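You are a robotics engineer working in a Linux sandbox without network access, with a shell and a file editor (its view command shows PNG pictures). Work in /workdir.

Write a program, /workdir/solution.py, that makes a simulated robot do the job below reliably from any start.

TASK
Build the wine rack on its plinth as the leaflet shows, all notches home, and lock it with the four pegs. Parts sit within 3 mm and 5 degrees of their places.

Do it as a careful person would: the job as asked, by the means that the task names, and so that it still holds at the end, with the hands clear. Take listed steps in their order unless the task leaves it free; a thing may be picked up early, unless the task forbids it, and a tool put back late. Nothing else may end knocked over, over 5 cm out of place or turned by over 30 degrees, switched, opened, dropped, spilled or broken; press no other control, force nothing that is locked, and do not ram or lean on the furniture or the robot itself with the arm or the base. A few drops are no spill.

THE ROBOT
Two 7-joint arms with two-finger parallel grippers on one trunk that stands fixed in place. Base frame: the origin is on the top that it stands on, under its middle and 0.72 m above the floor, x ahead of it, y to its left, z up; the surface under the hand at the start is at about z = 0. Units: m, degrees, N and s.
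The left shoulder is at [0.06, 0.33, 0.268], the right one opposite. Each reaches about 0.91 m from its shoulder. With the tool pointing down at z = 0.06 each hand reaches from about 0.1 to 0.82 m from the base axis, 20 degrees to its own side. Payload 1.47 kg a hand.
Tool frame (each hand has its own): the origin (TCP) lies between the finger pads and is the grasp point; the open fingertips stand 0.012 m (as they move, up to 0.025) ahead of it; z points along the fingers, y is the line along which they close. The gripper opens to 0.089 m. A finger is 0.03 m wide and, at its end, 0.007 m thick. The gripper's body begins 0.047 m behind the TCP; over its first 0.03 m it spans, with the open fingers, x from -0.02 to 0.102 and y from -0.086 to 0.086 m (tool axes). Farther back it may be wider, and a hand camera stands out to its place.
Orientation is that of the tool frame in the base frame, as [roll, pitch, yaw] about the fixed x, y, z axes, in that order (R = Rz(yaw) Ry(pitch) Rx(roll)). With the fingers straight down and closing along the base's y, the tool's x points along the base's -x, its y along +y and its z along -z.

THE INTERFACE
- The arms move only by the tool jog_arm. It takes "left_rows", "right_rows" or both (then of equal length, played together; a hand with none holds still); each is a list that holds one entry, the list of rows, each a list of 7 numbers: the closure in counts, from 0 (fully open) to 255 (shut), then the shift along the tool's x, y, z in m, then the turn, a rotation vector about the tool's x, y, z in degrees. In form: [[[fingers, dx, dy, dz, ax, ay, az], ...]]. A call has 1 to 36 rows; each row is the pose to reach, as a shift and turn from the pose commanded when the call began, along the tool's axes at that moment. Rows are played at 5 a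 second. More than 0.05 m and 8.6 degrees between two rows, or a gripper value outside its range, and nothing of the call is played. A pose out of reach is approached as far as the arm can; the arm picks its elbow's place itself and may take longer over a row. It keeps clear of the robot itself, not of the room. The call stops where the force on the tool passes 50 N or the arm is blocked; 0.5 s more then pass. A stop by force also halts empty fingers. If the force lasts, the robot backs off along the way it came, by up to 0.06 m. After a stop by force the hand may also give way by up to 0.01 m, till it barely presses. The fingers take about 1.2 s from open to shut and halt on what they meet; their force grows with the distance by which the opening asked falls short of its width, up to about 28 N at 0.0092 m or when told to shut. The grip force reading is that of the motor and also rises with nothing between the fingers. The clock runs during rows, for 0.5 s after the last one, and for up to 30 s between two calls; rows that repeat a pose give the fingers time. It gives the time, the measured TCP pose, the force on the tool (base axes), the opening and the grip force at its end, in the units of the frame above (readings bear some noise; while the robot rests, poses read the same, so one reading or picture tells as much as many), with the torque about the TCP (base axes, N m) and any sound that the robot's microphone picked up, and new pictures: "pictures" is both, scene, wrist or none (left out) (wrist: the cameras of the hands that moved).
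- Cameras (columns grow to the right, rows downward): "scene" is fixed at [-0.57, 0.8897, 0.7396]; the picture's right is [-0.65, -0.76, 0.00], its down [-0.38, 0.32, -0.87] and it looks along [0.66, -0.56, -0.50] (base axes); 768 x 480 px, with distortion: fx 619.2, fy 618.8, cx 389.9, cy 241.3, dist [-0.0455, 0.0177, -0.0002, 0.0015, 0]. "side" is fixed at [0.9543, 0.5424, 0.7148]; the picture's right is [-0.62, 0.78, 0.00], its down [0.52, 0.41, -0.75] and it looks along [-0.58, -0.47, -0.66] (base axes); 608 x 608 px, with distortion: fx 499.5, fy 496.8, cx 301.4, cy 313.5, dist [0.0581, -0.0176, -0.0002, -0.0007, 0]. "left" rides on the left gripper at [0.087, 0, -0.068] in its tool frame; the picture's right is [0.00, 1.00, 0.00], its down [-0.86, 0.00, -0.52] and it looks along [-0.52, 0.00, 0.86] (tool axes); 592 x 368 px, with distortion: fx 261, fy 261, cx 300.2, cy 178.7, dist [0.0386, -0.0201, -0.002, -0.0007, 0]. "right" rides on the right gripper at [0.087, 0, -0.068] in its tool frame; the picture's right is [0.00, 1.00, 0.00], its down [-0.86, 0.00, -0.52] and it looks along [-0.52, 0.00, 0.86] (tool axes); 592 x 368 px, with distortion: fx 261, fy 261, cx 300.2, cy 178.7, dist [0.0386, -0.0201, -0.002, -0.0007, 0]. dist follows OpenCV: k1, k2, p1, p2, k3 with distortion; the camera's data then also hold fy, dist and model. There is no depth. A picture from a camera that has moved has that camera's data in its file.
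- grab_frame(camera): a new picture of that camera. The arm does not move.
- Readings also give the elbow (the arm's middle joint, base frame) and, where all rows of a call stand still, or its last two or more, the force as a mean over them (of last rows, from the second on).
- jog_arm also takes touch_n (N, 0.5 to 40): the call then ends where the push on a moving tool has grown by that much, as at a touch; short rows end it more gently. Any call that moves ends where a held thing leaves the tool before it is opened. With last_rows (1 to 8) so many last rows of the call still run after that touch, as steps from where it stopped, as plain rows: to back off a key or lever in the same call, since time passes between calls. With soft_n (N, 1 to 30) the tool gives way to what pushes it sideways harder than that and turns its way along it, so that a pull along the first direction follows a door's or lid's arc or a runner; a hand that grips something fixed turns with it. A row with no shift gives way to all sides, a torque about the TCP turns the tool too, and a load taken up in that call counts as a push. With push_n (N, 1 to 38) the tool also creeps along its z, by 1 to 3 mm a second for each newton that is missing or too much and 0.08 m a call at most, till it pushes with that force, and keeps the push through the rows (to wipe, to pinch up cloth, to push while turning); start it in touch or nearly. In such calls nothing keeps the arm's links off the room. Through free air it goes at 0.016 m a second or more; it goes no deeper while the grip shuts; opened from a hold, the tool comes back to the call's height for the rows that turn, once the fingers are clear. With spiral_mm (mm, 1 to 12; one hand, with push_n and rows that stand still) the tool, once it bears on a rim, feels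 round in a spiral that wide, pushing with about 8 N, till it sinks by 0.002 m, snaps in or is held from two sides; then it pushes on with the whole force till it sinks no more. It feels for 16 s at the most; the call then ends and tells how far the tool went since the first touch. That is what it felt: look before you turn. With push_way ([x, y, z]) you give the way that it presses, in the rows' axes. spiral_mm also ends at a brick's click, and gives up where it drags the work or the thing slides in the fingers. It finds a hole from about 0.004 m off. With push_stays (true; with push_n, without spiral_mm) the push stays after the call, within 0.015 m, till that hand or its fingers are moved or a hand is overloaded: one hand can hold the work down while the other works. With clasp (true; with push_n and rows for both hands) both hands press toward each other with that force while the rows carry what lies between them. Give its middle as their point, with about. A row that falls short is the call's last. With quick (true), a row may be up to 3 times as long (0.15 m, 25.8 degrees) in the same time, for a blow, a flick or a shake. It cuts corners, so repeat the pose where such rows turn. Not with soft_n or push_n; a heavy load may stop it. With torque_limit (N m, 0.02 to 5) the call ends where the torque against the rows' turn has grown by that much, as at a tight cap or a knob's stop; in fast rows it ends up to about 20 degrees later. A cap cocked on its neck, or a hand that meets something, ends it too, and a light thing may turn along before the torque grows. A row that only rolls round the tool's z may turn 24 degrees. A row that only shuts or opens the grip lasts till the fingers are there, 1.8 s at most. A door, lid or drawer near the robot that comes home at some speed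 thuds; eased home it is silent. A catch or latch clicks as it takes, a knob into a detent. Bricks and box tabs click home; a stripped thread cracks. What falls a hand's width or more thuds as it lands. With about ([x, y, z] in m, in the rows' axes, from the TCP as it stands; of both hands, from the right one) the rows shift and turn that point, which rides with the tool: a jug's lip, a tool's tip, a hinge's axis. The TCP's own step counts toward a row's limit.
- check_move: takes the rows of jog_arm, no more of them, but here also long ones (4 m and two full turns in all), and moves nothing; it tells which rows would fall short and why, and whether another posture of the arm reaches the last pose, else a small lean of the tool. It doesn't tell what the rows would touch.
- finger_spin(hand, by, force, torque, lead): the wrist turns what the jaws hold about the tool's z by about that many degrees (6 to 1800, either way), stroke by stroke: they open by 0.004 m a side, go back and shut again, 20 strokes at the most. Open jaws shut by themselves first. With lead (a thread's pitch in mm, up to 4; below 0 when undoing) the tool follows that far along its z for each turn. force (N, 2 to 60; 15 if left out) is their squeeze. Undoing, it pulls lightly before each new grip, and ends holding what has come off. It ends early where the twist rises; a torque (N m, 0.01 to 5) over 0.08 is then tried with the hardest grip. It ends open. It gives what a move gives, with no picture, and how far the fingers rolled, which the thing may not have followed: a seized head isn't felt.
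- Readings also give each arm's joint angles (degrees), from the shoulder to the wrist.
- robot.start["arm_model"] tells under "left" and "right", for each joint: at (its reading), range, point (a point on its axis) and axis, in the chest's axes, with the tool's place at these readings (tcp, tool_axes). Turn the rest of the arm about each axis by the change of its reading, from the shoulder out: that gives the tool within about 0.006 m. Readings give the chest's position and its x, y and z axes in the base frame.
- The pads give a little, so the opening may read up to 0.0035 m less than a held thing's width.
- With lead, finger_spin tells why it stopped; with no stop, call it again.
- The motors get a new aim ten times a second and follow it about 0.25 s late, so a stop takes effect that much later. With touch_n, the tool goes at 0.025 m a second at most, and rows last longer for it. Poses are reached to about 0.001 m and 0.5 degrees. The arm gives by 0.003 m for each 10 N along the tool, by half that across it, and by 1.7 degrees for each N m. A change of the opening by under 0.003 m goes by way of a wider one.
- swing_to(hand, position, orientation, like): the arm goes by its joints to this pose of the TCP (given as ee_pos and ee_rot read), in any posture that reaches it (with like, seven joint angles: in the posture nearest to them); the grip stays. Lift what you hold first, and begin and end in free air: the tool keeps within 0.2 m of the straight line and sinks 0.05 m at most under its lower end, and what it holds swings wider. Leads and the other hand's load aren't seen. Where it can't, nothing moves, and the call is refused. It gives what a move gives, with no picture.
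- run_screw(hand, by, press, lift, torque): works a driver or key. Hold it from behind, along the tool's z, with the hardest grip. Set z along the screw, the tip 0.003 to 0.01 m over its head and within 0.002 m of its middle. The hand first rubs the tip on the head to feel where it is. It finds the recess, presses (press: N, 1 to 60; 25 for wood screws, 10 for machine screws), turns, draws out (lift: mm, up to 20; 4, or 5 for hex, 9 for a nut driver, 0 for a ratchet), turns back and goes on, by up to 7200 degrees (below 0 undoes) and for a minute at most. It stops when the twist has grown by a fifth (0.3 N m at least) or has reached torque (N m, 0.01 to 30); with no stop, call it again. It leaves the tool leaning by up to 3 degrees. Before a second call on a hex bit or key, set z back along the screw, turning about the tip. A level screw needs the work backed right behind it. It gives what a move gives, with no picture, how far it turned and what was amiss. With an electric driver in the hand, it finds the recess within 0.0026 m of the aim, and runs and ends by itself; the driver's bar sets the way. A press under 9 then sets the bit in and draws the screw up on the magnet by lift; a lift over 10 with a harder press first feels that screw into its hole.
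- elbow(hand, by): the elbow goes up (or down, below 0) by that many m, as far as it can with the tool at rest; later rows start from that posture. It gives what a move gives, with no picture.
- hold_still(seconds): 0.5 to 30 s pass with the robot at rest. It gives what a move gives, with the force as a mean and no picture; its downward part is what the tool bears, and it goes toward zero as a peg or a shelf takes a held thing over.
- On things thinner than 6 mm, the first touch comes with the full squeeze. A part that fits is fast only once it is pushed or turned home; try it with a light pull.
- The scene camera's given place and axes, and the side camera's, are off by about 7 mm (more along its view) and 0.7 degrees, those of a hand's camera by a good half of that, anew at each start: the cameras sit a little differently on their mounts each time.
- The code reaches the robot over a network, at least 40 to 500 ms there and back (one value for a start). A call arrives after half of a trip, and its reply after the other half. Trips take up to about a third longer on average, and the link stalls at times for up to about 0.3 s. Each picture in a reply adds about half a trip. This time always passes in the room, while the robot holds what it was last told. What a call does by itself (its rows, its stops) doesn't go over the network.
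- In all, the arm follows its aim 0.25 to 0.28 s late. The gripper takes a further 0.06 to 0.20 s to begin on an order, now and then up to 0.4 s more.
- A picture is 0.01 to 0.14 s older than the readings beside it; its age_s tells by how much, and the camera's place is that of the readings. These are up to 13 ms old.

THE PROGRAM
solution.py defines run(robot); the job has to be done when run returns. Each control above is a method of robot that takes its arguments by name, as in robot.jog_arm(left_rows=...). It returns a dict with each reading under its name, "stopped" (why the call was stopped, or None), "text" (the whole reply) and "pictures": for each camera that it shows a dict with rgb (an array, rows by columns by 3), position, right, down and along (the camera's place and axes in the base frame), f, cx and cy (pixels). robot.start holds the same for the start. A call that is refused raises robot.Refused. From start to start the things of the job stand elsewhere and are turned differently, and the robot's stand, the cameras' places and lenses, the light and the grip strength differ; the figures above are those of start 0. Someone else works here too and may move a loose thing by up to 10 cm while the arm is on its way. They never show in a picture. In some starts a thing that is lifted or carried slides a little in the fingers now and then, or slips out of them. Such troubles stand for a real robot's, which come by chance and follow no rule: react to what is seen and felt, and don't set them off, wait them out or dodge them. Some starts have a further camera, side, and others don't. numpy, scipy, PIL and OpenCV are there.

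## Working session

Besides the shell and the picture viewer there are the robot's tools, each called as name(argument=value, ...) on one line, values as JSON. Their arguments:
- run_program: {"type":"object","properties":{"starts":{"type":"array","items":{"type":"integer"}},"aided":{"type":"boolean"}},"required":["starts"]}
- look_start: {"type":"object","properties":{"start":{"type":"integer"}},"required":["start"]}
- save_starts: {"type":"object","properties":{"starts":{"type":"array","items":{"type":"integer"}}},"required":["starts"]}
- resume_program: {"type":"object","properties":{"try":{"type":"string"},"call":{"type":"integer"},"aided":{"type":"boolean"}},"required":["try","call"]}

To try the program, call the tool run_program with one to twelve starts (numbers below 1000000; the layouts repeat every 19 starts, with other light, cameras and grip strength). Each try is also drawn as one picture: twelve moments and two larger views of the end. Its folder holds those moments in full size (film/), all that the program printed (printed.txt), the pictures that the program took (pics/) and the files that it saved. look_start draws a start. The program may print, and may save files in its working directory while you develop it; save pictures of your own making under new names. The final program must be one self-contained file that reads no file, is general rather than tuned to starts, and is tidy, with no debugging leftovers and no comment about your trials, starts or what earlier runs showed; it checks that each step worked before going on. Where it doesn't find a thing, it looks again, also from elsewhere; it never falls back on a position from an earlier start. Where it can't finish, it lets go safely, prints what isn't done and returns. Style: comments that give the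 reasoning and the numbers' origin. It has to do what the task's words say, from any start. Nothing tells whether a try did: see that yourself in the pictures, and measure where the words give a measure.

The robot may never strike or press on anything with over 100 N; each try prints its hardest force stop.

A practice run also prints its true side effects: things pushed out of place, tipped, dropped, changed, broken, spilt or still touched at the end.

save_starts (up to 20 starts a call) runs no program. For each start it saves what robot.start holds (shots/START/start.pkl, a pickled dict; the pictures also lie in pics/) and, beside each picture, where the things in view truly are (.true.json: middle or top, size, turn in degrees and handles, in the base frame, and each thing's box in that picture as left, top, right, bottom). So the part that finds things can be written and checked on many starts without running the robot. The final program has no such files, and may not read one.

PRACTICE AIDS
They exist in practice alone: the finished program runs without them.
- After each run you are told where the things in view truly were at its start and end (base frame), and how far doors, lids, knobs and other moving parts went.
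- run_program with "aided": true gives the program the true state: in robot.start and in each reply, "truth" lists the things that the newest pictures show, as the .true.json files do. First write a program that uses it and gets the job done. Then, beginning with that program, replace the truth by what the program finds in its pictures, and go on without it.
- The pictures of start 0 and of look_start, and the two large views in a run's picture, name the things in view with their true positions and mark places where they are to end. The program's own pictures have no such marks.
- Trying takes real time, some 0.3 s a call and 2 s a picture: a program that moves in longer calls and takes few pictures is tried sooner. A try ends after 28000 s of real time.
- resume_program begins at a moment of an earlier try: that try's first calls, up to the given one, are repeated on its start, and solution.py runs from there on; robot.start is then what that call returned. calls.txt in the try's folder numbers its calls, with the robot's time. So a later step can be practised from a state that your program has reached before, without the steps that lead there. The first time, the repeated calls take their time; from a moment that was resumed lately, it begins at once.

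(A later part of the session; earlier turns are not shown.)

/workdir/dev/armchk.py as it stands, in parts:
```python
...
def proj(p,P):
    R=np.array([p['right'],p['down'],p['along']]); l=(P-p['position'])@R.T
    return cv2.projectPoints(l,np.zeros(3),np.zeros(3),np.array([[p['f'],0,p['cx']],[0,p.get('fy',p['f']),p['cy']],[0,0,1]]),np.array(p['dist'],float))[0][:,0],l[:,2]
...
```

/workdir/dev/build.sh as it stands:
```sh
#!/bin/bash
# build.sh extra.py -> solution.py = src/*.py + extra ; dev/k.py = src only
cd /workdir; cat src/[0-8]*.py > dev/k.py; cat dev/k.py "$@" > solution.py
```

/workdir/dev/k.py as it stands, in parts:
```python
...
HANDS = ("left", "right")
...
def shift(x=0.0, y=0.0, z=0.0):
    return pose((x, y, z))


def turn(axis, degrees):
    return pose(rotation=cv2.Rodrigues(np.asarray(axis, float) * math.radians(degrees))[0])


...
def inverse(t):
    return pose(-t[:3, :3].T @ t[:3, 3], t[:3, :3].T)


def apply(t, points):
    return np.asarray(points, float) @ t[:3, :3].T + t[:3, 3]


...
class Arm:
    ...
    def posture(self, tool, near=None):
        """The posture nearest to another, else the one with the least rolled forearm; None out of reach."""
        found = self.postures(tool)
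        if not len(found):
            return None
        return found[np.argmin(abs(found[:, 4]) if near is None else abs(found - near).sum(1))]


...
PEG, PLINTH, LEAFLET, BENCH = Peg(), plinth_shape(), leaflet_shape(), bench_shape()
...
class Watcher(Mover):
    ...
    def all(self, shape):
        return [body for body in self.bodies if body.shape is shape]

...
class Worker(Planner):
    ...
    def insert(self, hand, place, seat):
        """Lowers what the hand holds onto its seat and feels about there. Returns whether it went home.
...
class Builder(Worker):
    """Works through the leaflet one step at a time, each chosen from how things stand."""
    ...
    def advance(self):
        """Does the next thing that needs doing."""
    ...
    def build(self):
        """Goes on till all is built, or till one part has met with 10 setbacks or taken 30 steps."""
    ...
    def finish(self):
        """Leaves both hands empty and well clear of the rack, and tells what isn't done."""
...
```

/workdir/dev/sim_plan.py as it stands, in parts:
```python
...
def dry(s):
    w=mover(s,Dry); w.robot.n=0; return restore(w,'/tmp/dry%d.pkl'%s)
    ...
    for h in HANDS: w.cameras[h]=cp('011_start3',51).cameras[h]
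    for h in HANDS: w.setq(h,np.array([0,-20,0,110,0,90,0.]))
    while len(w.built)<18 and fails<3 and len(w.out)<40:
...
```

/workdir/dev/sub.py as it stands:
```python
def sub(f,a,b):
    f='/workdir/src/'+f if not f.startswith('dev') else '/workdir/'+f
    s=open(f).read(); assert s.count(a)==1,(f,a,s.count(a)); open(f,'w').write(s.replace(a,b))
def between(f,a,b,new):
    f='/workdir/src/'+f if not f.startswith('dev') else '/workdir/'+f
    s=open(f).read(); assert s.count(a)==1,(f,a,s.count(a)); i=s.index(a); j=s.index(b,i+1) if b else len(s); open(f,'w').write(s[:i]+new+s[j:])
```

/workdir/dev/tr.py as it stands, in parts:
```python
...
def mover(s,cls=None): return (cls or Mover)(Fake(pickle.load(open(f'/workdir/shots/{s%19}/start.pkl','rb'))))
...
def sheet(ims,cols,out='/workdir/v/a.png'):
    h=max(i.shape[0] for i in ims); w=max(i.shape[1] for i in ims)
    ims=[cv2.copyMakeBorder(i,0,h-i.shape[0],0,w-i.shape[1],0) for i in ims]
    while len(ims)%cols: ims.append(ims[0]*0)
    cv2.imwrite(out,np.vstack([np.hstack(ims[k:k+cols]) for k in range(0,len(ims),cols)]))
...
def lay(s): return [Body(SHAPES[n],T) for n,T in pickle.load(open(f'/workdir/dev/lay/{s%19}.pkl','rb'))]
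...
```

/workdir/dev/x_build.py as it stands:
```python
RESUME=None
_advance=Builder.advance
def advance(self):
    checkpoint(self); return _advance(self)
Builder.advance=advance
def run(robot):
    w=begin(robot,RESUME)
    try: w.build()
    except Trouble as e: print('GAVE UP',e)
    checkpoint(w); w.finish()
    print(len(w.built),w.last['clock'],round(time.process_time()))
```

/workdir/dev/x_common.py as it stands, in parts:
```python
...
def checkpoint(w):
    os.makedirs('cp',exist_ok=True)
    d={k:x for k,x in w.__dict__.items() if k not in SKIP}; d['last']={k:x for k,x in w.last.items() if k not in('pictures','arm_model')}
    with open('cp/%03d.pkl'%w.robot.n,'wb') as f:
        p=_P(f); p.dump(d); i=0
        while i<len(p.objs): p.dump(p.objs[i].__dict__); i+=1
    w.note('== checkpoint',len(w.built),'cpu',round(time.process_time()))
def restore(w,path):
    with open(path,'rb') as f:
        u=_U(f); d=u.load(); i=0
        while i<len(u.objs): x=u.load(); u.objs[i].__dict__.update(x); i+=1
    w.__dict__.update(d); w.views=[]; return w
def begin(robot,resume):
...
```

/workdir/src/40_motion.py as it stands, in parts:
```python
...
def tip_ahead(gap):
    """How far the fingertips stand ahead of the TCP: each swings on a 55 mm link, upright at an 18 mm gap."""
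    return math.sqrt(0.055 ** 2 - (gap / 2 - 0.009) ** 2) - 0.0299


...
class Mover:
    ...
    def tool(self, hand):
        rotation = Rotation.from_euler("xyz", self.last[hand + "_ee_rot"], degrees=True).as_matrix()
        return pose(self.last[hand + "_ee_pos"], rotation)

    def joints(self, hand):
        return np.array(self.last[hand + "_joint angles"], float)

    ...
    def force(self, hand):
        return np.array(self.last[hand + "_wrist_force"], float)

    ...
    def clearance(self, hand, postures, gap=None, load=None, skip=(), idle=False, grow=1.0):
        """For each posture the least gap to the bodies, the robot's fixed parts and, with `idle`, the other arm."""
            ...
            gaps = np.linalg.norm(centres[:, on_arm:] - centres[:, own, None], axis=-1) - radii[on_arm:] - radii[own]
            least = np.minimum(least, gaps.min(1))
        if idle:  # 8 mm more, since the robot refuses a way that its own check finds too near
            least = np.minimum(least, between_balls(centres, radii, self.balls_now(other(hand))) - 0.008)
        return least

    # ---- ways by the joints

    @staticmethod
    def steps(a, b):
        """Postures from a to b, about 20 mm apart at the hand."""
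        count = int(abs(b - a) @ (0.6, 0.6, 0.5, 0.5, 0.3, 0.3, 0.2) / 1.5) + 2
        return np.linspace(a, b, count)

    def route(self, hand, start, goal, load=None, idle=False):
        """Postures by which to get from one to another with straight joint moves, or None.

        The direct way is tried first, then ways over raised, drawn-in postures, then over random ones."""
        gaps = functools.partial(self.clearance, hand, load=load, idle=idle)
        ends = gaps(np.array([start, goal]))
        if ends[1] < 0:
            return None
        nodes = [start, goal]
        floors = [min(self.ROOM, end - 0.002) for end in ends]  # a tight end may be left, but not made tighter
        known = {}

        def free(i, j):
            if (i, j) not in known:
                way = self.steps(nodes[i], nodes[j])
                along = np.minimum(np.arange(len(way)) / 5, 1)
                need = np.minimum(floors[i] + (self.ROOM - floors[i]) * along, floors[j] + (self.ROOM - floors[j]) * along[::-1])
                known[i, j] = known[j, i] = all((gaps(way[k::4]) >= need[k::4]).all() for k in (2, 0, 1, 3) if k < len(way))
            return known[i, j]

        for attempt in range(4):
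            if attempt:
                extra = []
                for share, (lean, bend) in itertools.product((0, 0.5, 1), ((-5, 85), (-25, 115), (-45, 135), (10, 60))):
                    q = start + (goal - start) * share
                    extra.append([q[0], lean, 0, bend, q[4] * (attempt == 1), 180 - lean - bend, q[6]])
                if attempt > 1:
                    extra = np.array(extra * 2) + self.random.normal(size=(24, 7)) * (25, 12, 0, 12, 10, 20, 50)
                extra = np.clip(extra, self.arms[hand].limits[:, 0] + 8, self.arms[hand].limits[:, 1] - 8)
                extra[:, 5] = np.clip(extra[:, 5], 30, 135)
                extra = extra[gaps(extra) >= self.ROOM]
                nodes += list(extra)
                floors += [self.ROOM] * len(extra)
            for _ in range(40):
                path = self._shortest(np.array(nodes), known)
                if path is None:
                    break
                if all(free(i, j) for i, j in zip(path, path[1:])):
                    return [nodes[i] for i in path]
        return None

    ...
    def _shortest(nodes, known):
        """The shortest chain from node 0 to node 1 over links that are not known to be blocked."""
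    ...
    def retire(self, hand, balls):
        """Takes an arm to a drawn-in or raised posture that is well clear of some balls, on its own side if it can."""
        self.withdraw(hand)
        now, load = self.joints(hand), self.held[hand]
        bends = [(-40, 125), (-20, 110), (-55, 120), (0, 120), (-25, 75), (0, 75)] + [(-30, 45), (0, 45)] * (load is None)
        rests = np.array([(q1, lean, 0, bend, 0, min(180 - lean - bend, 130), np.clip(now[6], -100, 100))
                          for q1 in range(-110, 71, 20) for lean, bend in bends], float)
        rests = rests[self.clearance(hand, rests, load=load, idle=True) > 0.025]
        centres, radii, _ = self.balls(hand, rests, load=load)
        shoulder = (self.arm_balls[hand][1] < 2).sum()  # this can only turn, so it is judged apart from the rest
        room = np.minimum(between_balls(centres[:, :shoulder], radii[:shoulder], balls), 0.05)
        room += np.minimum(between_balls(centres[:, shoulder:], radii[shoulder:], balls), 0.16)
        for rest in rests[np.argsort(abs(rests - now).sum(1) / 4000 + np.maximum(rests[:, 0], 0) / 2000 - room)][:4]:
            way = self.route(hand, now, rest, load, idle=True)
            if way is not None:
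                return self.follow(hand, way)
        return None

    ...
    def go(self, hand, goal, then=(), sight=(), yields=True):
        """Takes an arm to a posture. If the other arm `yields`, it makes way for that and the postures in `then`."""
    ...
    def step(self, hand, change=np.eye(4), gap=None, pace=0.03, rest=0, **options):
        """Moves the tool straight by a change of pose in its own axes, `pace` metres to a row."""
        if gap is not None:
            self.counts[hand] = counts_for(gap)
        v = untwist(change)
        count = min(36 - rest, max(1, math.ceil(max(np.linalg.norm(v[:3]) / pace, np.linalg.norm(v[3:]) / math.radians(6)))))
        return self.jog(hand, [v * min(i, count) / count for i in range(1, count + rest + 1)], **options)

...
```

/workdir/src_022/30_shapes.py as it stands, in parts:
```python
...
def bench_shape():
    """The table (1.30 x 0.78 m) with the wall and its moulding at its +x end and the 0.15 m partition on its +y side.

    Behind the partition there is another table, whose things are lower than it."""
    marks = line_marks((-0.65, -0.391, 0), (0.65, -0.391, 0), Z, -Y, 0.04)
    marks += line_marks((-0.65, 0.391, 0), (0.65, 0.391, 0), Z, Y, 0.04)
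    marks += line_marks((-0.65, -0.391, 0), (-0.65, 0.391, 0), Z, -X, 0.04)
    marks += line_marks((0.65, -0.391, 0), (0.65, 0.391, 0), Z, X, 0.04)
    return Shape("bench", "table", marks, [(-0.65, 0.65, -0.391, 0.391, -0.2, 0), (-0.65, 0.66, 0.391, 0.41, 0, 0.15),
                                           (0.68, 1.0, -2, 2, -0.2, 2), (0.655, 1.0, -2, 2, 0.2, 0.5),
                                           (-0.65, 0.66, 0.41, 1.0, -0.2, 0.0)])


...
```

```bash
cd /workdir && python3 - <<'E'
import sys; sys.path.insert(0,'dev')
from sub import *
between('40_motion.py','    def route(self, hand, start, goal','    @staticmethod\n    def _shortest','''    def route(self, hand, start, goal, load=None, idle=False):
        """Postures by which to get from one to another with straight joint moves, or None.

        The direct way is tried first, then ways over raised, drawn-in postures, then over random ones. A tight end
        may be left, but not made tighter. Only if that fails, as along a wall, may the way stay as tight as it."""
        gaps = functools.partial(self.clearance, hand, load=load, idle=idle)
        ends = gaps(np.array([start, goal]))
        if ends[1] < 0:
            return None
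        nodes, floors, known, room = [start, goal], list(ends - 0.002), {}, self.ROOM

        def free(i, j):
            if (i, j) not in known:
                way = self.steps(nodes[i], nodes[j])
                along = np.minimum(np.arange(len(way)) / 5, 1)
                need = np.minimum(floors[i] + (room - floors[i]) * along, floors[j] + (room - floors[j]) * along[::-1])
                need = np.minimum(need, room)
                known[i, j] = known[j, i] = all((gaps(way[k::4]) >= need[k::4]).all() for k in (2, 0, 1, 3)[len(way) < 4:len(way) + 1])
            return known[i, j]

        for attempt in range(5):
            if attempt == 4:
                known, room = {}, np.clip(min(floors[:2]), 0.010, room)
            elif attempt:
                extra = self._detours(hand, start, goal, attempt > 1)
                nodes += list(extra[gaps(extra) >= room])
                floors += [room] * (len(nodes) - len(floors))
            for _ in range(40):
                path = self._shortest(np.array(nodes), known)
                if path is None:
                    break
                if all(free(i, j) for i, j in zip(path, path[1:])):
                    return [nodes[i] for i in path]
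        return None

    def _detours(self, hand, start, goal, scattered):
        """Raised and drawn-in postures over the way between two others."""
        bends = (-5, 85), (-25, 115), (-45, 135), (10, 60)
        extra = [[q[0], lean, 0, bend, q[4] * (not scattered), 180 - lean - bend, q[6]]
                 for q in np.linspace(start, goal, 3) for lean, bend in bends]
        if scattered:
            extra = np.array(extra * 2) + self.random.normal(size=(24, 7)) * (25, 12, 0, 12, 10, 20, 50)
        extra = np.clip(extra, self.arms[hand].limits[:, 0] + 8, self.arms[hand].limits[:, 1] - 8)
        extra[:, 5] = np.clip(extra[:, 5], 30, 135)
        return extra

''')
sub('40_motion.py',"""                need = np.minimum(need, room)
                known[i, j] = known[j, i] = all((gaps(way[k::4]) >= need[k::4]).all() for k in (2, 0, 1, 3)[len(way) < 4:len(way) + 1])
""","""                need, quarters = np.minimum(need, room), [k for k in (2, 0, 1, 3) if k < len(way)]
                known[i, j] = known[j, i] = all((gaps(way[k::4]) >= need[k::4]).all() for k in quarters)
""")
E
dev/build.sh dev/x_common.py dev/x_build.py; (timeout 500 python3 dev/sim_plan.py 5 9 13 > /tmp/d2.txt 2>&1 &) ; timeout 300 python3 dev/sim_plan.py 18 3; sleep 60; cat /tmp/d2.txt
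```

```text
18 0 29s gr9 [no free way for the right arm] [no free way for the right arm] {9s} [no free way for the right arm]
3 18 60s Ul2/28,33 Ur2/29,44 Rl2/29,35 Rl2/29,35 Pl1/29,35 Pr1/29,35 Rl2/29,35 Rl2/29,35 Pl1/29,35 Pl1/29,35 Rl2/29,35 Rl2/29,35 Bl1/30,46 Bl1/29,35 gr0/27,26 gl1/27,26 gr0/26,38 gl2/27,34
5 18 115s Ul2/37,55 Ur4/28,33 Rl2/29,41 Rl2/29,35 Pr1/29,35 Pl1/30,46 Rl2/29,35 Rl2/29,35 Pl1/29,35 Pl1/29,35 Rl2/29,41 Rl2/29,41 Bl1/29,35 Bl2/30,46 gl1/27,26 gl4/26,43 [no free way for the right arm] {12s} gl4 {15s}/34,44 {8s} gl30 {9s}>(0.36,-0.27) gl0/27,26
```

```bash
cd /workdir && cat > /tmp/t.py <<'E'
import sys; sys.path.insert(0,'/workdir/dev')
from sim_plan import *
w=dry(18); w.out=[]
orr=w.route
def route(h,a,b,*k,**kw):
    r=orr(h,a,b,*k,**kw); print(h,a.round(),b.round(),r is not None, (w.clearance(h,w.steps(a,b),idle=True)*1000).round()[:12]); return r
w.route=route
try: w.advance()
except Trouble as e: print(e)
print(w.joints('left'))
E
python3 /tmp/t.py
```

```text
right [  10.   54.    0.   62.    5.   52. -111.] [60. 61.  0. 46. -2. 73. 60.] True [39. 38. 37. 36. 35. 35. 34. 33. 33. 33. 33. 36.]
left [  0. -20.   0. 110.   0.  90.   0.] [-30. -30.   0.  45.   0. 130.   0.] False [10. 10. 11. 12. 12. 13. 14. 12. 13. 16. 17. 18.]
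left [  0. -20.   0. 110.   0.  90.   0.] [ 70.   0.   0.  45.   0. 130.   0.] False [10.  9.  8.  7.  7.  6.  6.  5.  5.  5.  5.  5.]
left [  0. -20.   0. 110.   0.  90.   0.] [ 30.   0.   0.  45.   0. 130.   0.] False [10.  9.  9.  8.  8.  8.  7.  7.  7.  7.  7.  7.]
left [  0. -20.   0. 110.   0.  90.   0.] [ 50.   0.   0.  45.   0. 130.   0.] False [10.  9.  8.  8.  7.  7.  6.  6.  6.  6.  6.  6.]
right [  10.   54.    0.   62.    5.   52. -111.] [  10.    0.    0.  120.    0.   60. -100.] True [39. 40. 40. 40. 40. 40. 40. 40. 40. 40. 40. 40.]
right [  10.    0.    0.  120.    0.   60. -100.] [60. 61.  0. 46. -2. 73. 60.] True [40. 40. 40. 40. 40. 40. 40. 40. 40. 40. 40. 40.]
left [  0. -20.   0. 110.   0.  90.   0.] [-30. -30.   0.  45.   0. 130.   0.] False [10. 10. 11. 12. 12. 13. 14. 12. 13. 16. 17. 18.]
left [  0. -20.   0. 110.   0.  90.   0.] [ 30.   0.   0.  45.   0. 130.   0.] False [10.  9.  9.  8.  8.  8.  7.  7.  7.  7.  7.  7.]
left [  0. -20.   0. 110.   0.  90.   0.] [ 70.   0.   0.  45.   0. 130.   0.] False [10.  9.  8.  7.  7.  6.  6.  5.  5.  5.  5.  5.]
left [  0. -20.   0. 110.   0.  90.   0.] [ 50.   0.   0.  45.   0. 130.   0.] False [10.  9.  8.  8.  7.  7.  6.  6.  6.  6.  6.  6.]
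no free way for the right arm
[  0. -20.   0. 110.   0.  90.   0.]
```

```bash
cd /workdir && python3 - <<'E'
import sys; sys.path.insert(0,'dev')
from sub import *
sub('40_motion.py',"""        for attempt in range(5):
            if attempt == 4:
                known, room = {}, np.clip(min(floors[:2]), 0.010, room)
            elif attempt:
                extra = self._detours(hand, start, goal, attempt > 1)
""","""        for attempt in range(6 if min(floors) < room else 4):
            if attempt == 4:
                known, room = {}, max(min(floors), 0.008)
            if attempt:
                extra = self._detours(hand, start, goal, attempt not in (1, 4))
""")
E
dev/build.sh dev/x_common.py dev/x_build.py; timeout 300 python3 dev/sim_plan.py 18;  cat /tmp/d2.txt
```

```text
18 0 23s gr9>(0.40,0.28) gr11>(0.64,-0.37) [no free way for the left arm] [no free way for the left arm] [no free way for the left arm]
5 18 115s Ul2/37,55 Ur4/28,33 Rl2/29,41 Rl2/29,35 Pr1/29,35 Pl1/30,46 Rl2/29,35 Rl2/29,35 Pl1/29,35 Pl1/29,35 Rl2/29,41 Rl2/29,41 Bl1/29,35 Bl2/30,46 gl1/27,26 gl4/26,43 [no free way for the right arm] {12s} gl4 {15s}/34,44 {8s} gl30 {9s}>(0.36,-0.27) gl0/27,26
9 18 81s Ur2/29,57 Ul6/37,64 Rl2/30,46 Rr2/29,35 Pl1/30,58 Pl1/29,35 Rr2/29,41 Rr2/29,35 Pl1/29,41 Pl1/29,35 Rr4/29,41 Rr8/29,35 Bl2/29,35 Bl7/29,35 gl0/27,26 gl0/27,26 gl1/27,26 gr10 [no free way for the right arm] {17s}>(0.56,-0.02) gr0/27,26
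```

```bash
cd /workdir && cat > /tmp/t.py <<'E'
import sys; sys.path.insert(0,'/workdir/dev')
from sim_plan import *
w=dry(18); w.out=[]
orr=w.route
def route(h,a,b,*k,**kw):
    r=orr(h,a,b,*k,**kw); print(h,a.round(),b.round(),r is not None, (w.clearance(h,w.steps(a,b),idle=True)*1000).round().astype(int)[::2]); return r
w.route=route
try: w.advance()
except Trouble as e: print(e)
print(w.joints('left'),w.out)
E
python3 /tmp/t.py; grep -h "^.*take" runs/022_start37/log.txt | cut -c1-100 | head -8
```

```text
left [-30. -30.   0.  45.   0. 130.   0.] [ 19.  45.   0.  71.  -0.  63. -71.] False [ 40  32  23  15   7   1  -4  -8 -12 -14 -15 -14 -13 -11  -8  -5  -4  -2
   1   1   1   2   3   1   0  -1  -2  -2  -1   1   4   7  12  17  23  29
  35  40  40  40  40  40]
left [-30. -30.   0.  45.   0. 130.   0.] [-30. -30.   0.  45.   0. 130.   0.] True [40]
left [-30. -30.   0.  45.   0. 130.   0.] [ 19.  45.   0.  71.  -0.  63. -71.] False [ 40  32  23  15   7   1  -4  -8 -12 -14 -15 -14 -13 -11  -8  -5  -4  -2
   1   1   1   2   3   1   0  -1  -2  -2  -1   1   4   7  12  17  23  29
  35  40  40  40  40  40]
no free way for the left arm
[-30. -30.   0.  45.   0. 130.   0.] []
 111.8 #67 take right peg at (0.795, -0.199, 0.007) 13.090 (-0.7 -22.2 10.6 | 157.16 -57.81 110.44) 
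 162.6 #88 take right peg at (0.873, -0.123, 0.005) 18.750 (-2.9 -22.0 12.4 | -134.03 35.69 -54.48) 
 206.2 #110 take left runner at (0.693, 0.115, 0.021) 1.500 (0.0 0.0 35.1 | 180.00 0.00 0.00) 0.030 
 245.7 #136 take left runner at (0.839, 0.154, 0.015) 3.698 (10.2 -0.0 39.0 | 180.00 -24.00 180.00) 
 287.4 #163 take right rail at (0.476, -0.568, 0.022) 1.579 (0.0 0.0 30.1 | 180.00 0.00 0.00) 0.030 
 340.8 #199 take right rail at (0.558, -0.590, 0.028) 1.579 (0.0 0.0 30.1 | 180.00 0.00 0.00) 0.030 
 383.4 #226 take left side panel at (0.481, 0.037, 0.059) 0.909 (0.0 0.0 98.1 | 180.00 0.00 0.00) 0.
 432.3 #257 take right side panel at (0.481, 0.089, 0.059) 0.909 (0.0 0.0 98.1 | 180.00 0.00 0.00) 0
```

```bash
cd /workdir && cat > /tmp/t.py <<'E'
import sys; sys.path.insert(0,'/workdir/dev')
from armchk import *
ims=[]
for s,c in ((0,'scene'),(7,'scene'),(3,'scene'),(18,'scene'),(18,'side'),(0,'side')):
    m=mover(s); p=m.last['pictures'][c]; bench=[b for b in lay(s) if b.shape is BENCH][0].pose
    im=cv2.resize(p['rgb'][...,::-1],None,fx=1.25,fy=1.25)
    for x,z,col in ((0.65,0,(255,255,255)),(0.68,-0.72,(0,255,0)),(0.72,-0.72,(255,255,0)),(0.68,0.2,(0,255,0)),(0.68,0.3,(0,255,255)),(0.68,0.4,(0,0,255))):
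        px,d=proj(p,apply(bench,[(x,y,z) for y in np.linspace(-1.2,1.2,60)]))
        for q,dd in zip(px,d):
            if dd>0.2 and abs(q).max()<2000: cv2.circle(im,tuple(int(v*1.25) for v in q),2,col,-1)
    ims.append(im[:600])
sheet(ims,2)
E
python3 /tmp/t.py
```

```text
(no output)
```

View /workdir/v/a.png

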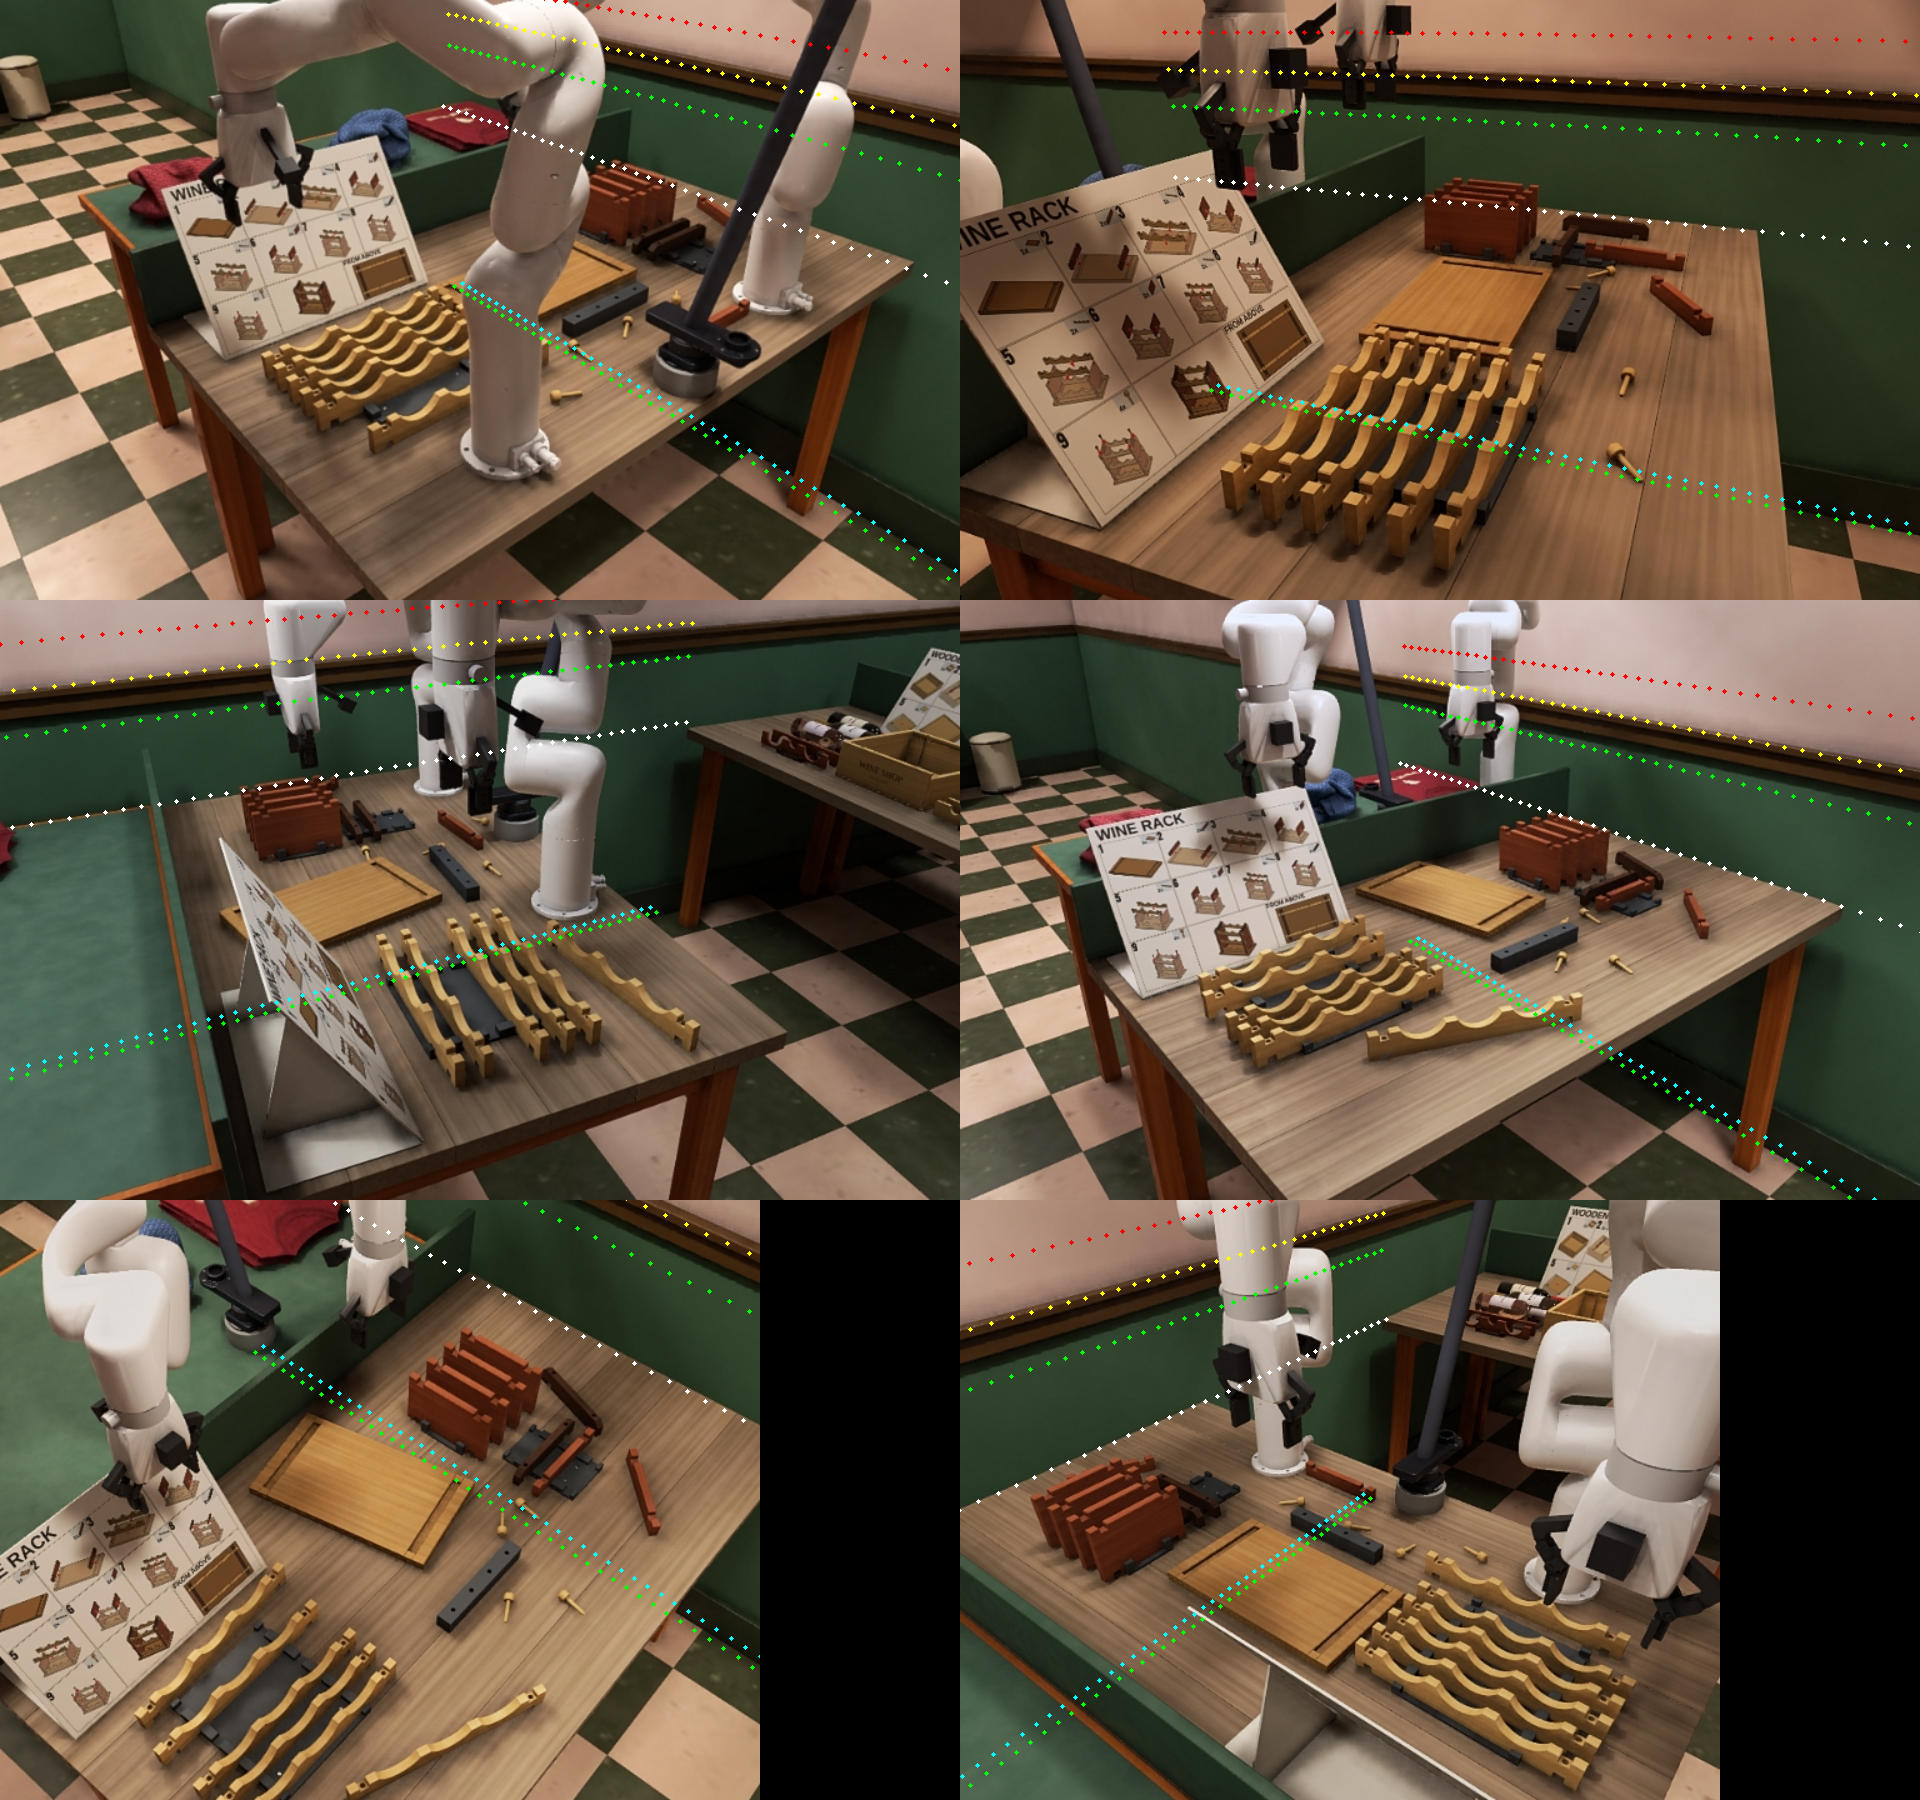

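```bash
cd /workdir && python3 - <<'E'
import sys; sys.path.insert(0,'dev')
from sub import *
sub('30_shapes.py',"(0.68, 1.0, -2, 2, -0.2, 2), (0.655, 1.0, -2, 2, 0.2, 0.5),","(0.69, 1.0, -2, 2, -0.2, 2), (0.662, 1.0, -2, 2, 0.22, 0.34),")
E
dev/build.sh dev/x_common.py dev/x_build.py; cat /tmp/d2.txt | tail -1; (timeout 500 python3 dev/sim_plan.py 5 13 > /tmp/d2.txt 2>&1 &) ; timeout 300 python3 dev/sim_plan.py 18 3; sleep 60; cat /tmp/d2.txt
```

```text
13 18 69s gr1>(0.12,0.07) Ul2/28,33 Ul8/29,55 Rl2/28,24 Rl2/29,41 Pr1/29,35 Pl1/29,35 Rl2/29,35 Rl2/29,35 Pl1/29,35 Pl4/29,35 Rl2/29,35 Rl2/29,35 Bl2/30,46 Bl2/29,35 gr0/27,26 gr0/46,27 gr1/27,26 gr4/27,27
18 0 23s gr9>(0.40,0.28) gr19>(0.47,0.31) [no free way for the left arm] [no free way for the left arm] [no free way for the left arm]
3 18 41s Ul2/28,33 Ur2/29,44 Rl2/29,35 Rl2/29,35 Pl1/29,35 Pr1/29,35 Rl2/29,35 Rl2/29,35 Pl1/29,35 Pl1/29,35 Rl2/29,35 Rl2/29,35 Bl1/30,46 Bl1/29,35 gr0/27,26 gl1/27,26 gr0/26,38 gl2/27,34
5 18 67s Ul2/37,55 Ur4/28,33 Rl2/29,41 Rl2/29,35 Pr1/29,35 Pl1/29,35 Rl2/29,35 Rl2/29,35 Pl1/29,35 Pl1/29,35 Rl2/29,41 Rl2/29,35 Bl1/29,35 Bl2/30,46 gl1/27,26 gl4/26,43 gr5/35,47 gl30>(0.36,-0.27) gl0/27,26
13 18 55s gr1>(0.12,0.07) Ul2/28,33 Ur4/28,33 Rl2/28,24 Rl2/29,41 Pr1/29,35 Pl1/29,35 Rl2/29,35 Rl2/29,35 Pl1/29,35 Pl4/29,35 Rl2/29,35 Rl2/29,35 Bl2/30,46 Bl2/29,35 gr0/27,26 gr0/46,27 gr1/27,26 gr4/27,27
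```

```bash
cd /workdir && python3 - <<'E'
import sys; sys.path.insert(0,'dev')
from sub import *
between('40_motion.py','    def route(self, hand, start, goal','    def _detours','''    def route(self, hand, start, goal, load=None, idle=False):
        """Postures by which to get from one to another with straight joint moves, or None.

        The direct way is tried first, then ways over raised, drawn-in postures, then over random ones."""
        gaps = functools.partial(self.clearance, hand, load=load, idle=idle, underway=True)
        ends = gaps(np.array([start, goal]))
        if ends[1] < 0:
            return None
        nodes, known = [start, goal], {}
        floors = [min(self.ROOM, end - 0.002) for end in ends]  # a tight end may be left, but not made tighter

        def free(i, j):
            if (i, j) not in known:
                way = self.steps(nodes[i], nodes[j])
                along = np.minimum(np.arange(len(way)) / 5, 1)
                need = self.ROOM - np.maximum((self.ROOM - floors[i]) * (1 - along), (self.ROOM - floors[j]) * (1 - along[::-1]))
                quarters = [k for k in (2, 0, 1, 3) if k < len(way)]
                known[i, j] = known[j, i] = all((gaps(way[k::4]) >= need[k::4]).all() for k in quarters)
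            return known[i, j]

        for attempt in range(4):
            if attempt:
                extra = self._detours(hand, start, goal, attempt > 1)
                nodes += list(extra[gaps(extra) >= self.ROOM])
                floors += [self.ROOM] * (len(nodes) - len(floors))
            for _ in range(40):
                path = self._shortest(np.array(nodes), known)
                if path is None:
                    break
                if all(free(i, j) for i, j in zip(path, path[1:])):
                    return [nodes[i] for i in path]
        return None

''')
sub('40_motion.py',"gaps = functools.partial(self.clearance, hand, load=load, idle=idle, underway=True)","gaps = functools.partial(self.clearance, hand, load=load, idle=idle)")
E
dev/build.sh dev/x_common.py dev/x_build.py; sed -i 's/for h in HANDS: w.setq(h,np.array(\[0,-20,0,110,0,90,0.\]))/for h in HANDS: w.setq(h,np.array([25*(s==18 and h=="left"),-20+15*(s==18),0,110,0,90,0.]))/' dev/sim_plan.py; timeout 300 python3 dev/sim_plan.py 18
```

```text
18 0 56s gr9 [no free way for the right arm] {16s} [no free way for the right arm] {20s} [no free way for the right arm] {17s}
```

```bash
cd /workdir && cat > /tmp/t.py <<'E'
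import sys; sys.path.insert(0,'/workdir/dev')
from sim_plan import *
w=dry(18); w.out=[]
orr=w.route
def route(h,a,b,*k,**kw):
    r=orr(h,a,b,*k,**kw); print(h,a.round(),b.round(),r is not None, (w.clearance(h,w.steps(a,b),idle=True)*1000).round().astype(int)[::3]); return r
w.route=route
try: w.advance()
except Trouble as e: print(e)
print(w.joints('left'),w.out)
E
python3 /tmp/t.py
```

```text
right [  10.   54.    0.   62.    5.   52. -111.] [60. 61.  0. 46. -2. 73. 60.] True [ 39  36  34  33  40  40  34  30  26  26  16 -12 -39 -60 -51 -65 -61 -64
 -65 -56]
left [ 25.  -5.   0. 110.   0.  90.   0.] [-10. -25.   0.  75.   0. 130.   0.] False [39 34 29 25 22 19 18 17 17 18 20 22 25 29 34]
left [ 25.  -5.   0. 110.   0.  90.   0.] [-10. -30.   0.  45.   0. 130.   0.] False [39 34 30 26 23 20 18 17 16 15 16 17 18 20 23 26 29 34 38]
left [ 25.  -5.   0. 110.   0.  90.   0.] [-10. -55.   0. 120.   0. 115.   0.] False [39 30 22 15 11  8  7  7  9 13 18 25 33 40 40]
left [ 25.  -5.   0. 110.   0.  90.   0.] [-30. -30.   0.  45.   0. 130.   0.] False [39 34 29 26 23 21 19 18 18 19 21 23 26 28 20 15 12 12 16 21 30]
right [  10.   54.    0.   62.    5.   52. -111.] [  10.    0.    0.  120.    0.   60. -100.] True [39 40 40 40 40 40 40 40 40 40 40 40 40 40 40 40]
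right [  10.    0.    0.  120.    0.   60. -100.] [60. 61.  0. 46. -2. 73. 60.] True [ 40  40  40  40  40  40  40  40  40  40  40  40  40  40  40  40  23   5
 -12 -27 -39 -49 -50 -52 -54 -68 -73 -68 -65 -62 -65 -57]
left [ 25.  -5.   0. 110.   0.  90.   0.] [-10. -25.   0.  75.   0. 130.   0.] False [39 34 29 25 22 19 18 17 17 18 20 22 25 29 34]
left [ 25.  -5.   0. 110.   0.  90.   0.] [-10. -30.   0.  45.   0. 130.   0.] False [39 34 30 26 23 20 18 17 16 15 16 17 18 20 23 26 29 34 38]
left [ 25.  -5.   0. 110.   0.  90.   0.] [-10. -55.   0. 120.   0. 115.   0.] False [39 30 22 15 11  8  7  7  9 13 18 25 33 40 40]
left [ 25.  -5.   0. 110.   0.  90.   0.] [-30. -30.   0.  45.   0. 130.   0.] False [39 34 29 26 23 21 19 18 18 19 21 23 26 28 20 15 12 12 16 21 30]
no free way for the right arm
[ 25.  -5.   0. 110.   0.  90.   0.] []
```

```bash
cd /workdir && python3 - <<'E'
import sys; sys.path.insert(0,'dev')
from sub import *
sub('40_motion.py',"""        for rest in rests[np.argsort(abs(rests - now).sum(1) / 4000 + np.maximum(rests[:, 0], 0) / 2000 - room)][:4]:
            way""","""        rests = rests[np.argsort(abs(rests - now).sum(1) / 4000 + np.maximum(rests[:, 0], 0) / 2000 - room)]
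        for rest in rests[np.sort(np.unique(rests[:, 0], return_index=True)[1])][:6]:  # the best for each heading
            way""")
E
dev/build.sh dev/x_common.py dev/x_build.py; timeout 300 python3 dev/sim_plan.py 18; cat dev/x_exp.py; ls runs/022_start37/cp | head -3
```

```text
18 18 99s gr9>(0.40,0.28) gr19>(0.47,0.31) Ul2/29,44 Ul7/28,33 Rr2/29,35 Rr2/29,35 Pl1/29,41 Pr1/30,46 Rr2/29,35 Rr2/29,35 Pr1/29,35 Pr1/30,46 Rr2/29,41 Rr11/29,41 Bl1/BLIND {17s} Bl4/29,35 gl0/27,26 gr1/27,26 gl0/27,26 gl5 {9s}>(0.41,0.27) gr1/27,26
RESUME=('022_start34',521)
def run(robot):
    w=begin(robot,RESUME); out={}
    for c in ('scene','side'):
        try: out[c]=robot.grab_frame(camera=c)['pictures'][c]
        except robot.Refused as e: print(e)
    n=0
    for heading,tilt,d in ((150,60,0.4),(120,70,0.45),(200,65,0.4),(180,30,0.4)):
        pt=np.array([0.52,-0.08,0.29])
        for q,eye in w.viewpoints('left',pt[None],[(heading+180+a,tilt,r,d) for a in (0,15,-15,30,-30) for r in (0,90,-90,180)],w.bodies[1:]):
            if w.clearance('left',q,idle=True)[0]<0.04: continue
            try: w.go('left',q,yields=False)
            except Trouble: continue
            out['left%d'%n]=robot.grab_frame(camera='left')['pictures']['left']; n+=1; break
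    pickle.dump((out,w.balls_now('right')),open('out.pkl','wb')); print(list(out))
067.pkl
080.pkl
088.pkl
```

```bash
cd /workdir && cat > dev/x_multi.py <<'E'
RESUMES=[('022_start35',69),('022_start36',76),('022_start48',112),('022_start47',556),('022_start34',512),('022_start37',67)]
UNTIL={'022_start35':2,'022_start36':1,'022_start48':3}
def which(robot):
    best=None
    for r,n in RESUMES:
        w=Builder.__new__(Builder); restore(w,'/workdir/runs/%s/cp/%03d.pkl'%(r,n))
        d=sum(np.linalg.norm(np.subtract(w.last[h+'_ee_pos'],robot.start[h+'_ee_pos'])) for h in HANDS)
        if best is None or d<best[0]: best=d,(r,n)
    print(best); return best[1]
_advance=Builder.advance
class Done(Exception): pass
def advance(self):
    checkpoint(self)
    if len(self.built)>=self.until: raise Done()
    return _advance(self)
Builder.advance=advance
def wall(w):
    B=w.bench.pose
    for z in (0.5,0.28):
      for y in (0.1,0.0,0.2,-0.1):
        for roll in (90,-90,0,180):
            T=B@shift(0.60,y,z)@turn(Y,90)@turn(Z,roll)
            q=w.arms['left'].posture(T)
            if q is None or w.clearance('left',q)[0]<0.025: continue
            try: w.go('left',q)
            except Trouble: continue
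            w.step('left',gap=0.0,rest=1); s=w.step('left',shift(z=0.12),pace=0.004,touch_n=2)
            print(z,s,apply(inverse(B)@w.tool('left'),(0,0,tip_ahead(0))),w.force('left')); w.step('left',shift(z=-0.06)); break
        else: continue
        break
def run(robot):
    R=which(robot); w=begin(robot,R); w.until=UNTIL.get(R[0],99)
    if R[0]=='022_start37': return wall(w)
    try: w.build()
    except Trouble as e: print('GAVE UP',e)
    except Done: return print('done so far')
    checkpoint(w); w.finish()
    print(len(w.built),w.last['clock'],round(time.process_time()))
E
dev/build.sh dev/x_common.py dev/x_multi.py; for r in 35 36 48 47 34; do ls runs/022_start$r/cp | tr '\n' ' '; echo; done
```

```text
069.pkl 081.pkl 088.pkl 157.pkl 170.pkl 179.pkl 191.pkl 199.pkl 210.pkl 218.pkl 230.pkl 248.pkl 258.pkl 273.pkl 287.pkl 299.pkl 310.pkl 330.pkl 343.pkl 357.pkl 366.pkl 383.pkl 393.pkl 410.pkl 422.pkl 437.pkl 450.pkl 464.pkl 474.pkl 491.pkl 501.pkl 520.pkl 530.pkl 547.pkl 560.pkl 577.pkl 588.pkl 606.pkl 619.pkl 636.pkl 648.pkl 665.pkl 676.pkl 693.pkl 
076.pkl 081.pkl 118.pkl 123.pkl 159.pkl 164.pkl 199.pkl 207.pkl 244.pkl 251.pkl 288.pkl 295.pkl 333.pkl 340.pkl 377.pkl 384.pkl 420.pkl 427.pkl 464.pkl 471.pkl 
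068.pkl 079.pkl 095.pkl 112.pkl 119.pkl 123.pkl 127.pkl 131.pkl 135.pkl 139.pkl 143.pkl 147.pkl 151.pkl 155.pkl 
071.pkl 082.pkl 095.pkl 107.pkl 125.pkl 138.pkl 154.pkl 164.pkl 180.pkl 189.pkl 205.pkl 214.pkl 232.pkl 247.pkl 260.pkl 271.pkl 291.pkl 304.pkl 321.pkl 332.pkl 349.pkl 362.pkl 382.pkl 394.pkl 411.pkl 425.pkl 439.pkl 450.pkl 466.pkl 478.pkl 496.pkl 510.pkl 528.pkl 539.pkl 556.pkl 564.pkl 584.pkl 592.pkl 611.pkl 622.pkl 629.pkl 642.pkl 661.pkl 
078.pkl 090.pkl 107.pkl 122.pkl 145.pkl 161.pkl 174.pkl 185.pkl 204.pkl 214.pkl 231.pkl 245.pkl 261.pkl 275.pkl 290.pkl 302.pkl 316.pkl 326.pkl 341.pkl 354.pkl 370.pkl 385.pkl 399.pkl 410.pkl 425.pkl 435.pkl 453.pkl 465.pkl 483.pkl 495.pkl 512.pkl 521.pkl 534.pkl 548.pkl 574.pkl 586.pkl 609.pkl 626.pkl 651.pkl 
```

resume_program(try="022_start37", call=67)

```text
start 37: the program ran to its end; ended at 130 s after 11 calls; force stops 0; side effects: none; picture: runs/024_start37/film.png
truly, at the start (base frame, m): rack plinth middle [0.443, -0.164, 0.011], turned -168.0 degrees; notched runner middle [0.839, 0.154, 0.015], turned 135.0 degrees; notched runner middle [0.692, 0.115, 0.021], turned 90.0 degrees; scalloped rail middle [0.726, -0.59, 0.028], turned 90.0 degrees; scalloped rail middle [0.684, -0.59, 0.028], turned 90.0 degrees; side panel middle [0.481, 0.037, 0.059], turned 180.0 degrees; side panel middle [0.481, 0.089, 0.059], turned 180.0 degrees; scalloped rail middle [0.642, -0.59, 0.028], turned 90.0 degrees; scalloped rail middle [0.872, -0.462, 0.022], turned -111.0 degrees; side panel middle [0.481, 0.141, 0.059], turned 180.0 degrees; side panel middle [0.481, 0.193, 0.059], turned 180.0 degrees; scalloped rail middle [0.558, -0.59, 0.028], turned 90.0 degrees; scalloped rail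 middle [0.476, -0.568, 0.022], turned 95.0 degrees; dark top bar middle [0.65, 0.115, 0.023], turned 90.0 degrees; dark top bar middle [0.615, 0.26, 0.017], turned 160.0 degrees; locking peg middle [0.685, -0.062, 0.007], turned 34.0 degrees
truly, at the end (base frame, m): rack plinth middle [0.443, -0.164, 0.011], turned -168.0 degrees; notched runner middle [0.839, 0.154, 0.015], turned 135.0 degrees; notched runner middle [0.692, 0.115, 0.021], turned 90.0 degrees; scalloped rail middle [0.726, -0.59, 0.028], turned 90.0 degrees; scalloped rail middle [0.684, -0.59, 0.028], turned 90.0 degrees; side panel middle [0.481, 0.037, 0.059], turned 180.0 degrees; side panel middle [0.481, 0.089, 0.059], turned 180.0 degrees; scalloped rail middle [0.642, -0.59, 0.028], turned 90.0 degrees; scalloped rail middle [0.872, -0.462, 0.022], turned -111.0 degrees; side panel middle [0.481, 0.141, 0.059], turned 180.0 degrees; side panel middle [0.481, 0.193, 0.059], turned 180.0 degrees; scalloped rail middle [0.558, -0.59, 0.028], turned 90.0 degrees; scalloped rail middle [0.476, -0.568, 0.022], turned 95.0 degrees; dark top bar middle [0.65, 0.115, 0.023], turned 90.0 degrees; dark top bar middle [0.615, 0.26, 0.017], turned 160.0 degrees; locking peg middle [0.685, -0.062, 0.007], turned 34.0 degrees
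(np.float64(0.0026028819078706064), ('022_start37', 67))
0.5 stopped in row 21 (left hand): the force on the tool changed by as much as was asked; the commanded pose now lies on the row's line, as far along as the tool got [0.70034803 0.10034569 0.50004365] [-0.3 -1.1 -0.5]
0.28 stopped in row 15 (left hand): the force on the tool changed by as much as was asked; the commanded pose now lies on the row's line, as far along as the tool got [0.67603467 0.10048745 0.2807287 ] [-0.5 -0.3 -1. ]
```

resume_program(try="022_start48", call=112)

```text
start 48: the program ran to its end; ended at 313 s after 47 calls; force stops 0; side effects: none; picture: runs/025_start48/film.png
truly, at the start (base frame, m): rack plinth middle [0.534, -0.142, 0.011], turned 177.0 degrees; notched runner middle [0.171, -0.263, 0.015], turned -1.0 degrees; notched runner middle [0.258, -0.465, 0.021], turned -90.0 degrees; scalloped rail middle [0.224, 0.24, 0.028], turned -90.0 degrees; scalloped rail middle [0.266, 0.24, 0.028], turned -90.0 degrees; side panel middle [0.469, -0.387, 0.059], turned 0.0 degrees; side panel middle [0.469, -0.439, 0.059], turned 0.0 degrees; scalloped rail middle [0.308, 0.24, 0.028], turned -90.0 degrees; scalloped rail middle [0.35, 0.24, 0.028], turned -90.0 degrees; side panel middle [0.469, -0.491, 0.059], turned 0.0 degrees; side panel middle [0.469, -0.543, 0.059], turned 0.0 degrees; scalloped rail middle [0.392, 0.24, 0.028], turned -90.0 degrees; scalloped rail middle [0.434, 0.24, 0.028], turned -90.0 degrees; dark top bar middle [0.3, -0.465, 0.023], turned -90.0 degrees; dark top bar middle [0.342, -0.465, 0.023], turned -90.0 degrees; locking peg middle [0.153, 0.208, 0.007], turned -34.0 degrees
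truly, at the end (base frame, m): rack plinth middle [0.534, -0.142, 0.011], turned 177.0 degrees; notched runner middle [0.682, -0.151, 0.028], turned 87.0 degrees; notched runner middle [0.386, -0.133, 0.028], turned -93.0 degrees; scalloped rail middle [0.224, 0.24, 0.028], turned -90.0 degrees; scalloped rail middle [0.266, 0.24, 0.028], turned -90.0 degrees; side panel middle [0.469, -0.387, 0.059], turned 0.0 degrees; side panel middle [0.469, -0.439, 0.059], turned 0.0 degrees; scalloped rail middle [0.308, 0.24, 0.028], turned -90.0 degrees; scalloped rail middle [0.35, 0.24, 0.028], turned -90.0 degrees; side panel middle [0.469, -0.491, 0.059], turned 0.0 degrees; side panel middle [0.469, -0.543, 0.059], turned 0.0 degrees; scalloped rail middle [0.53, -0.207, 0.044], turned -3.0 degrees; scalloped rail middle [0.434, 0.24, 0.028], turned -90.0 degrees; dark top bar middle [0.3, -0.465, 0.023], turned -90.0 degrees; dark top bar middle [0.342, -0.465, 0.023], turned -90.0 degrees; locking peg middle [0.153, 0.208, 0.007], turned -34.0 degrees
(np.float64(0.000755926547747492), ('022_start48', 112))
done so far
```

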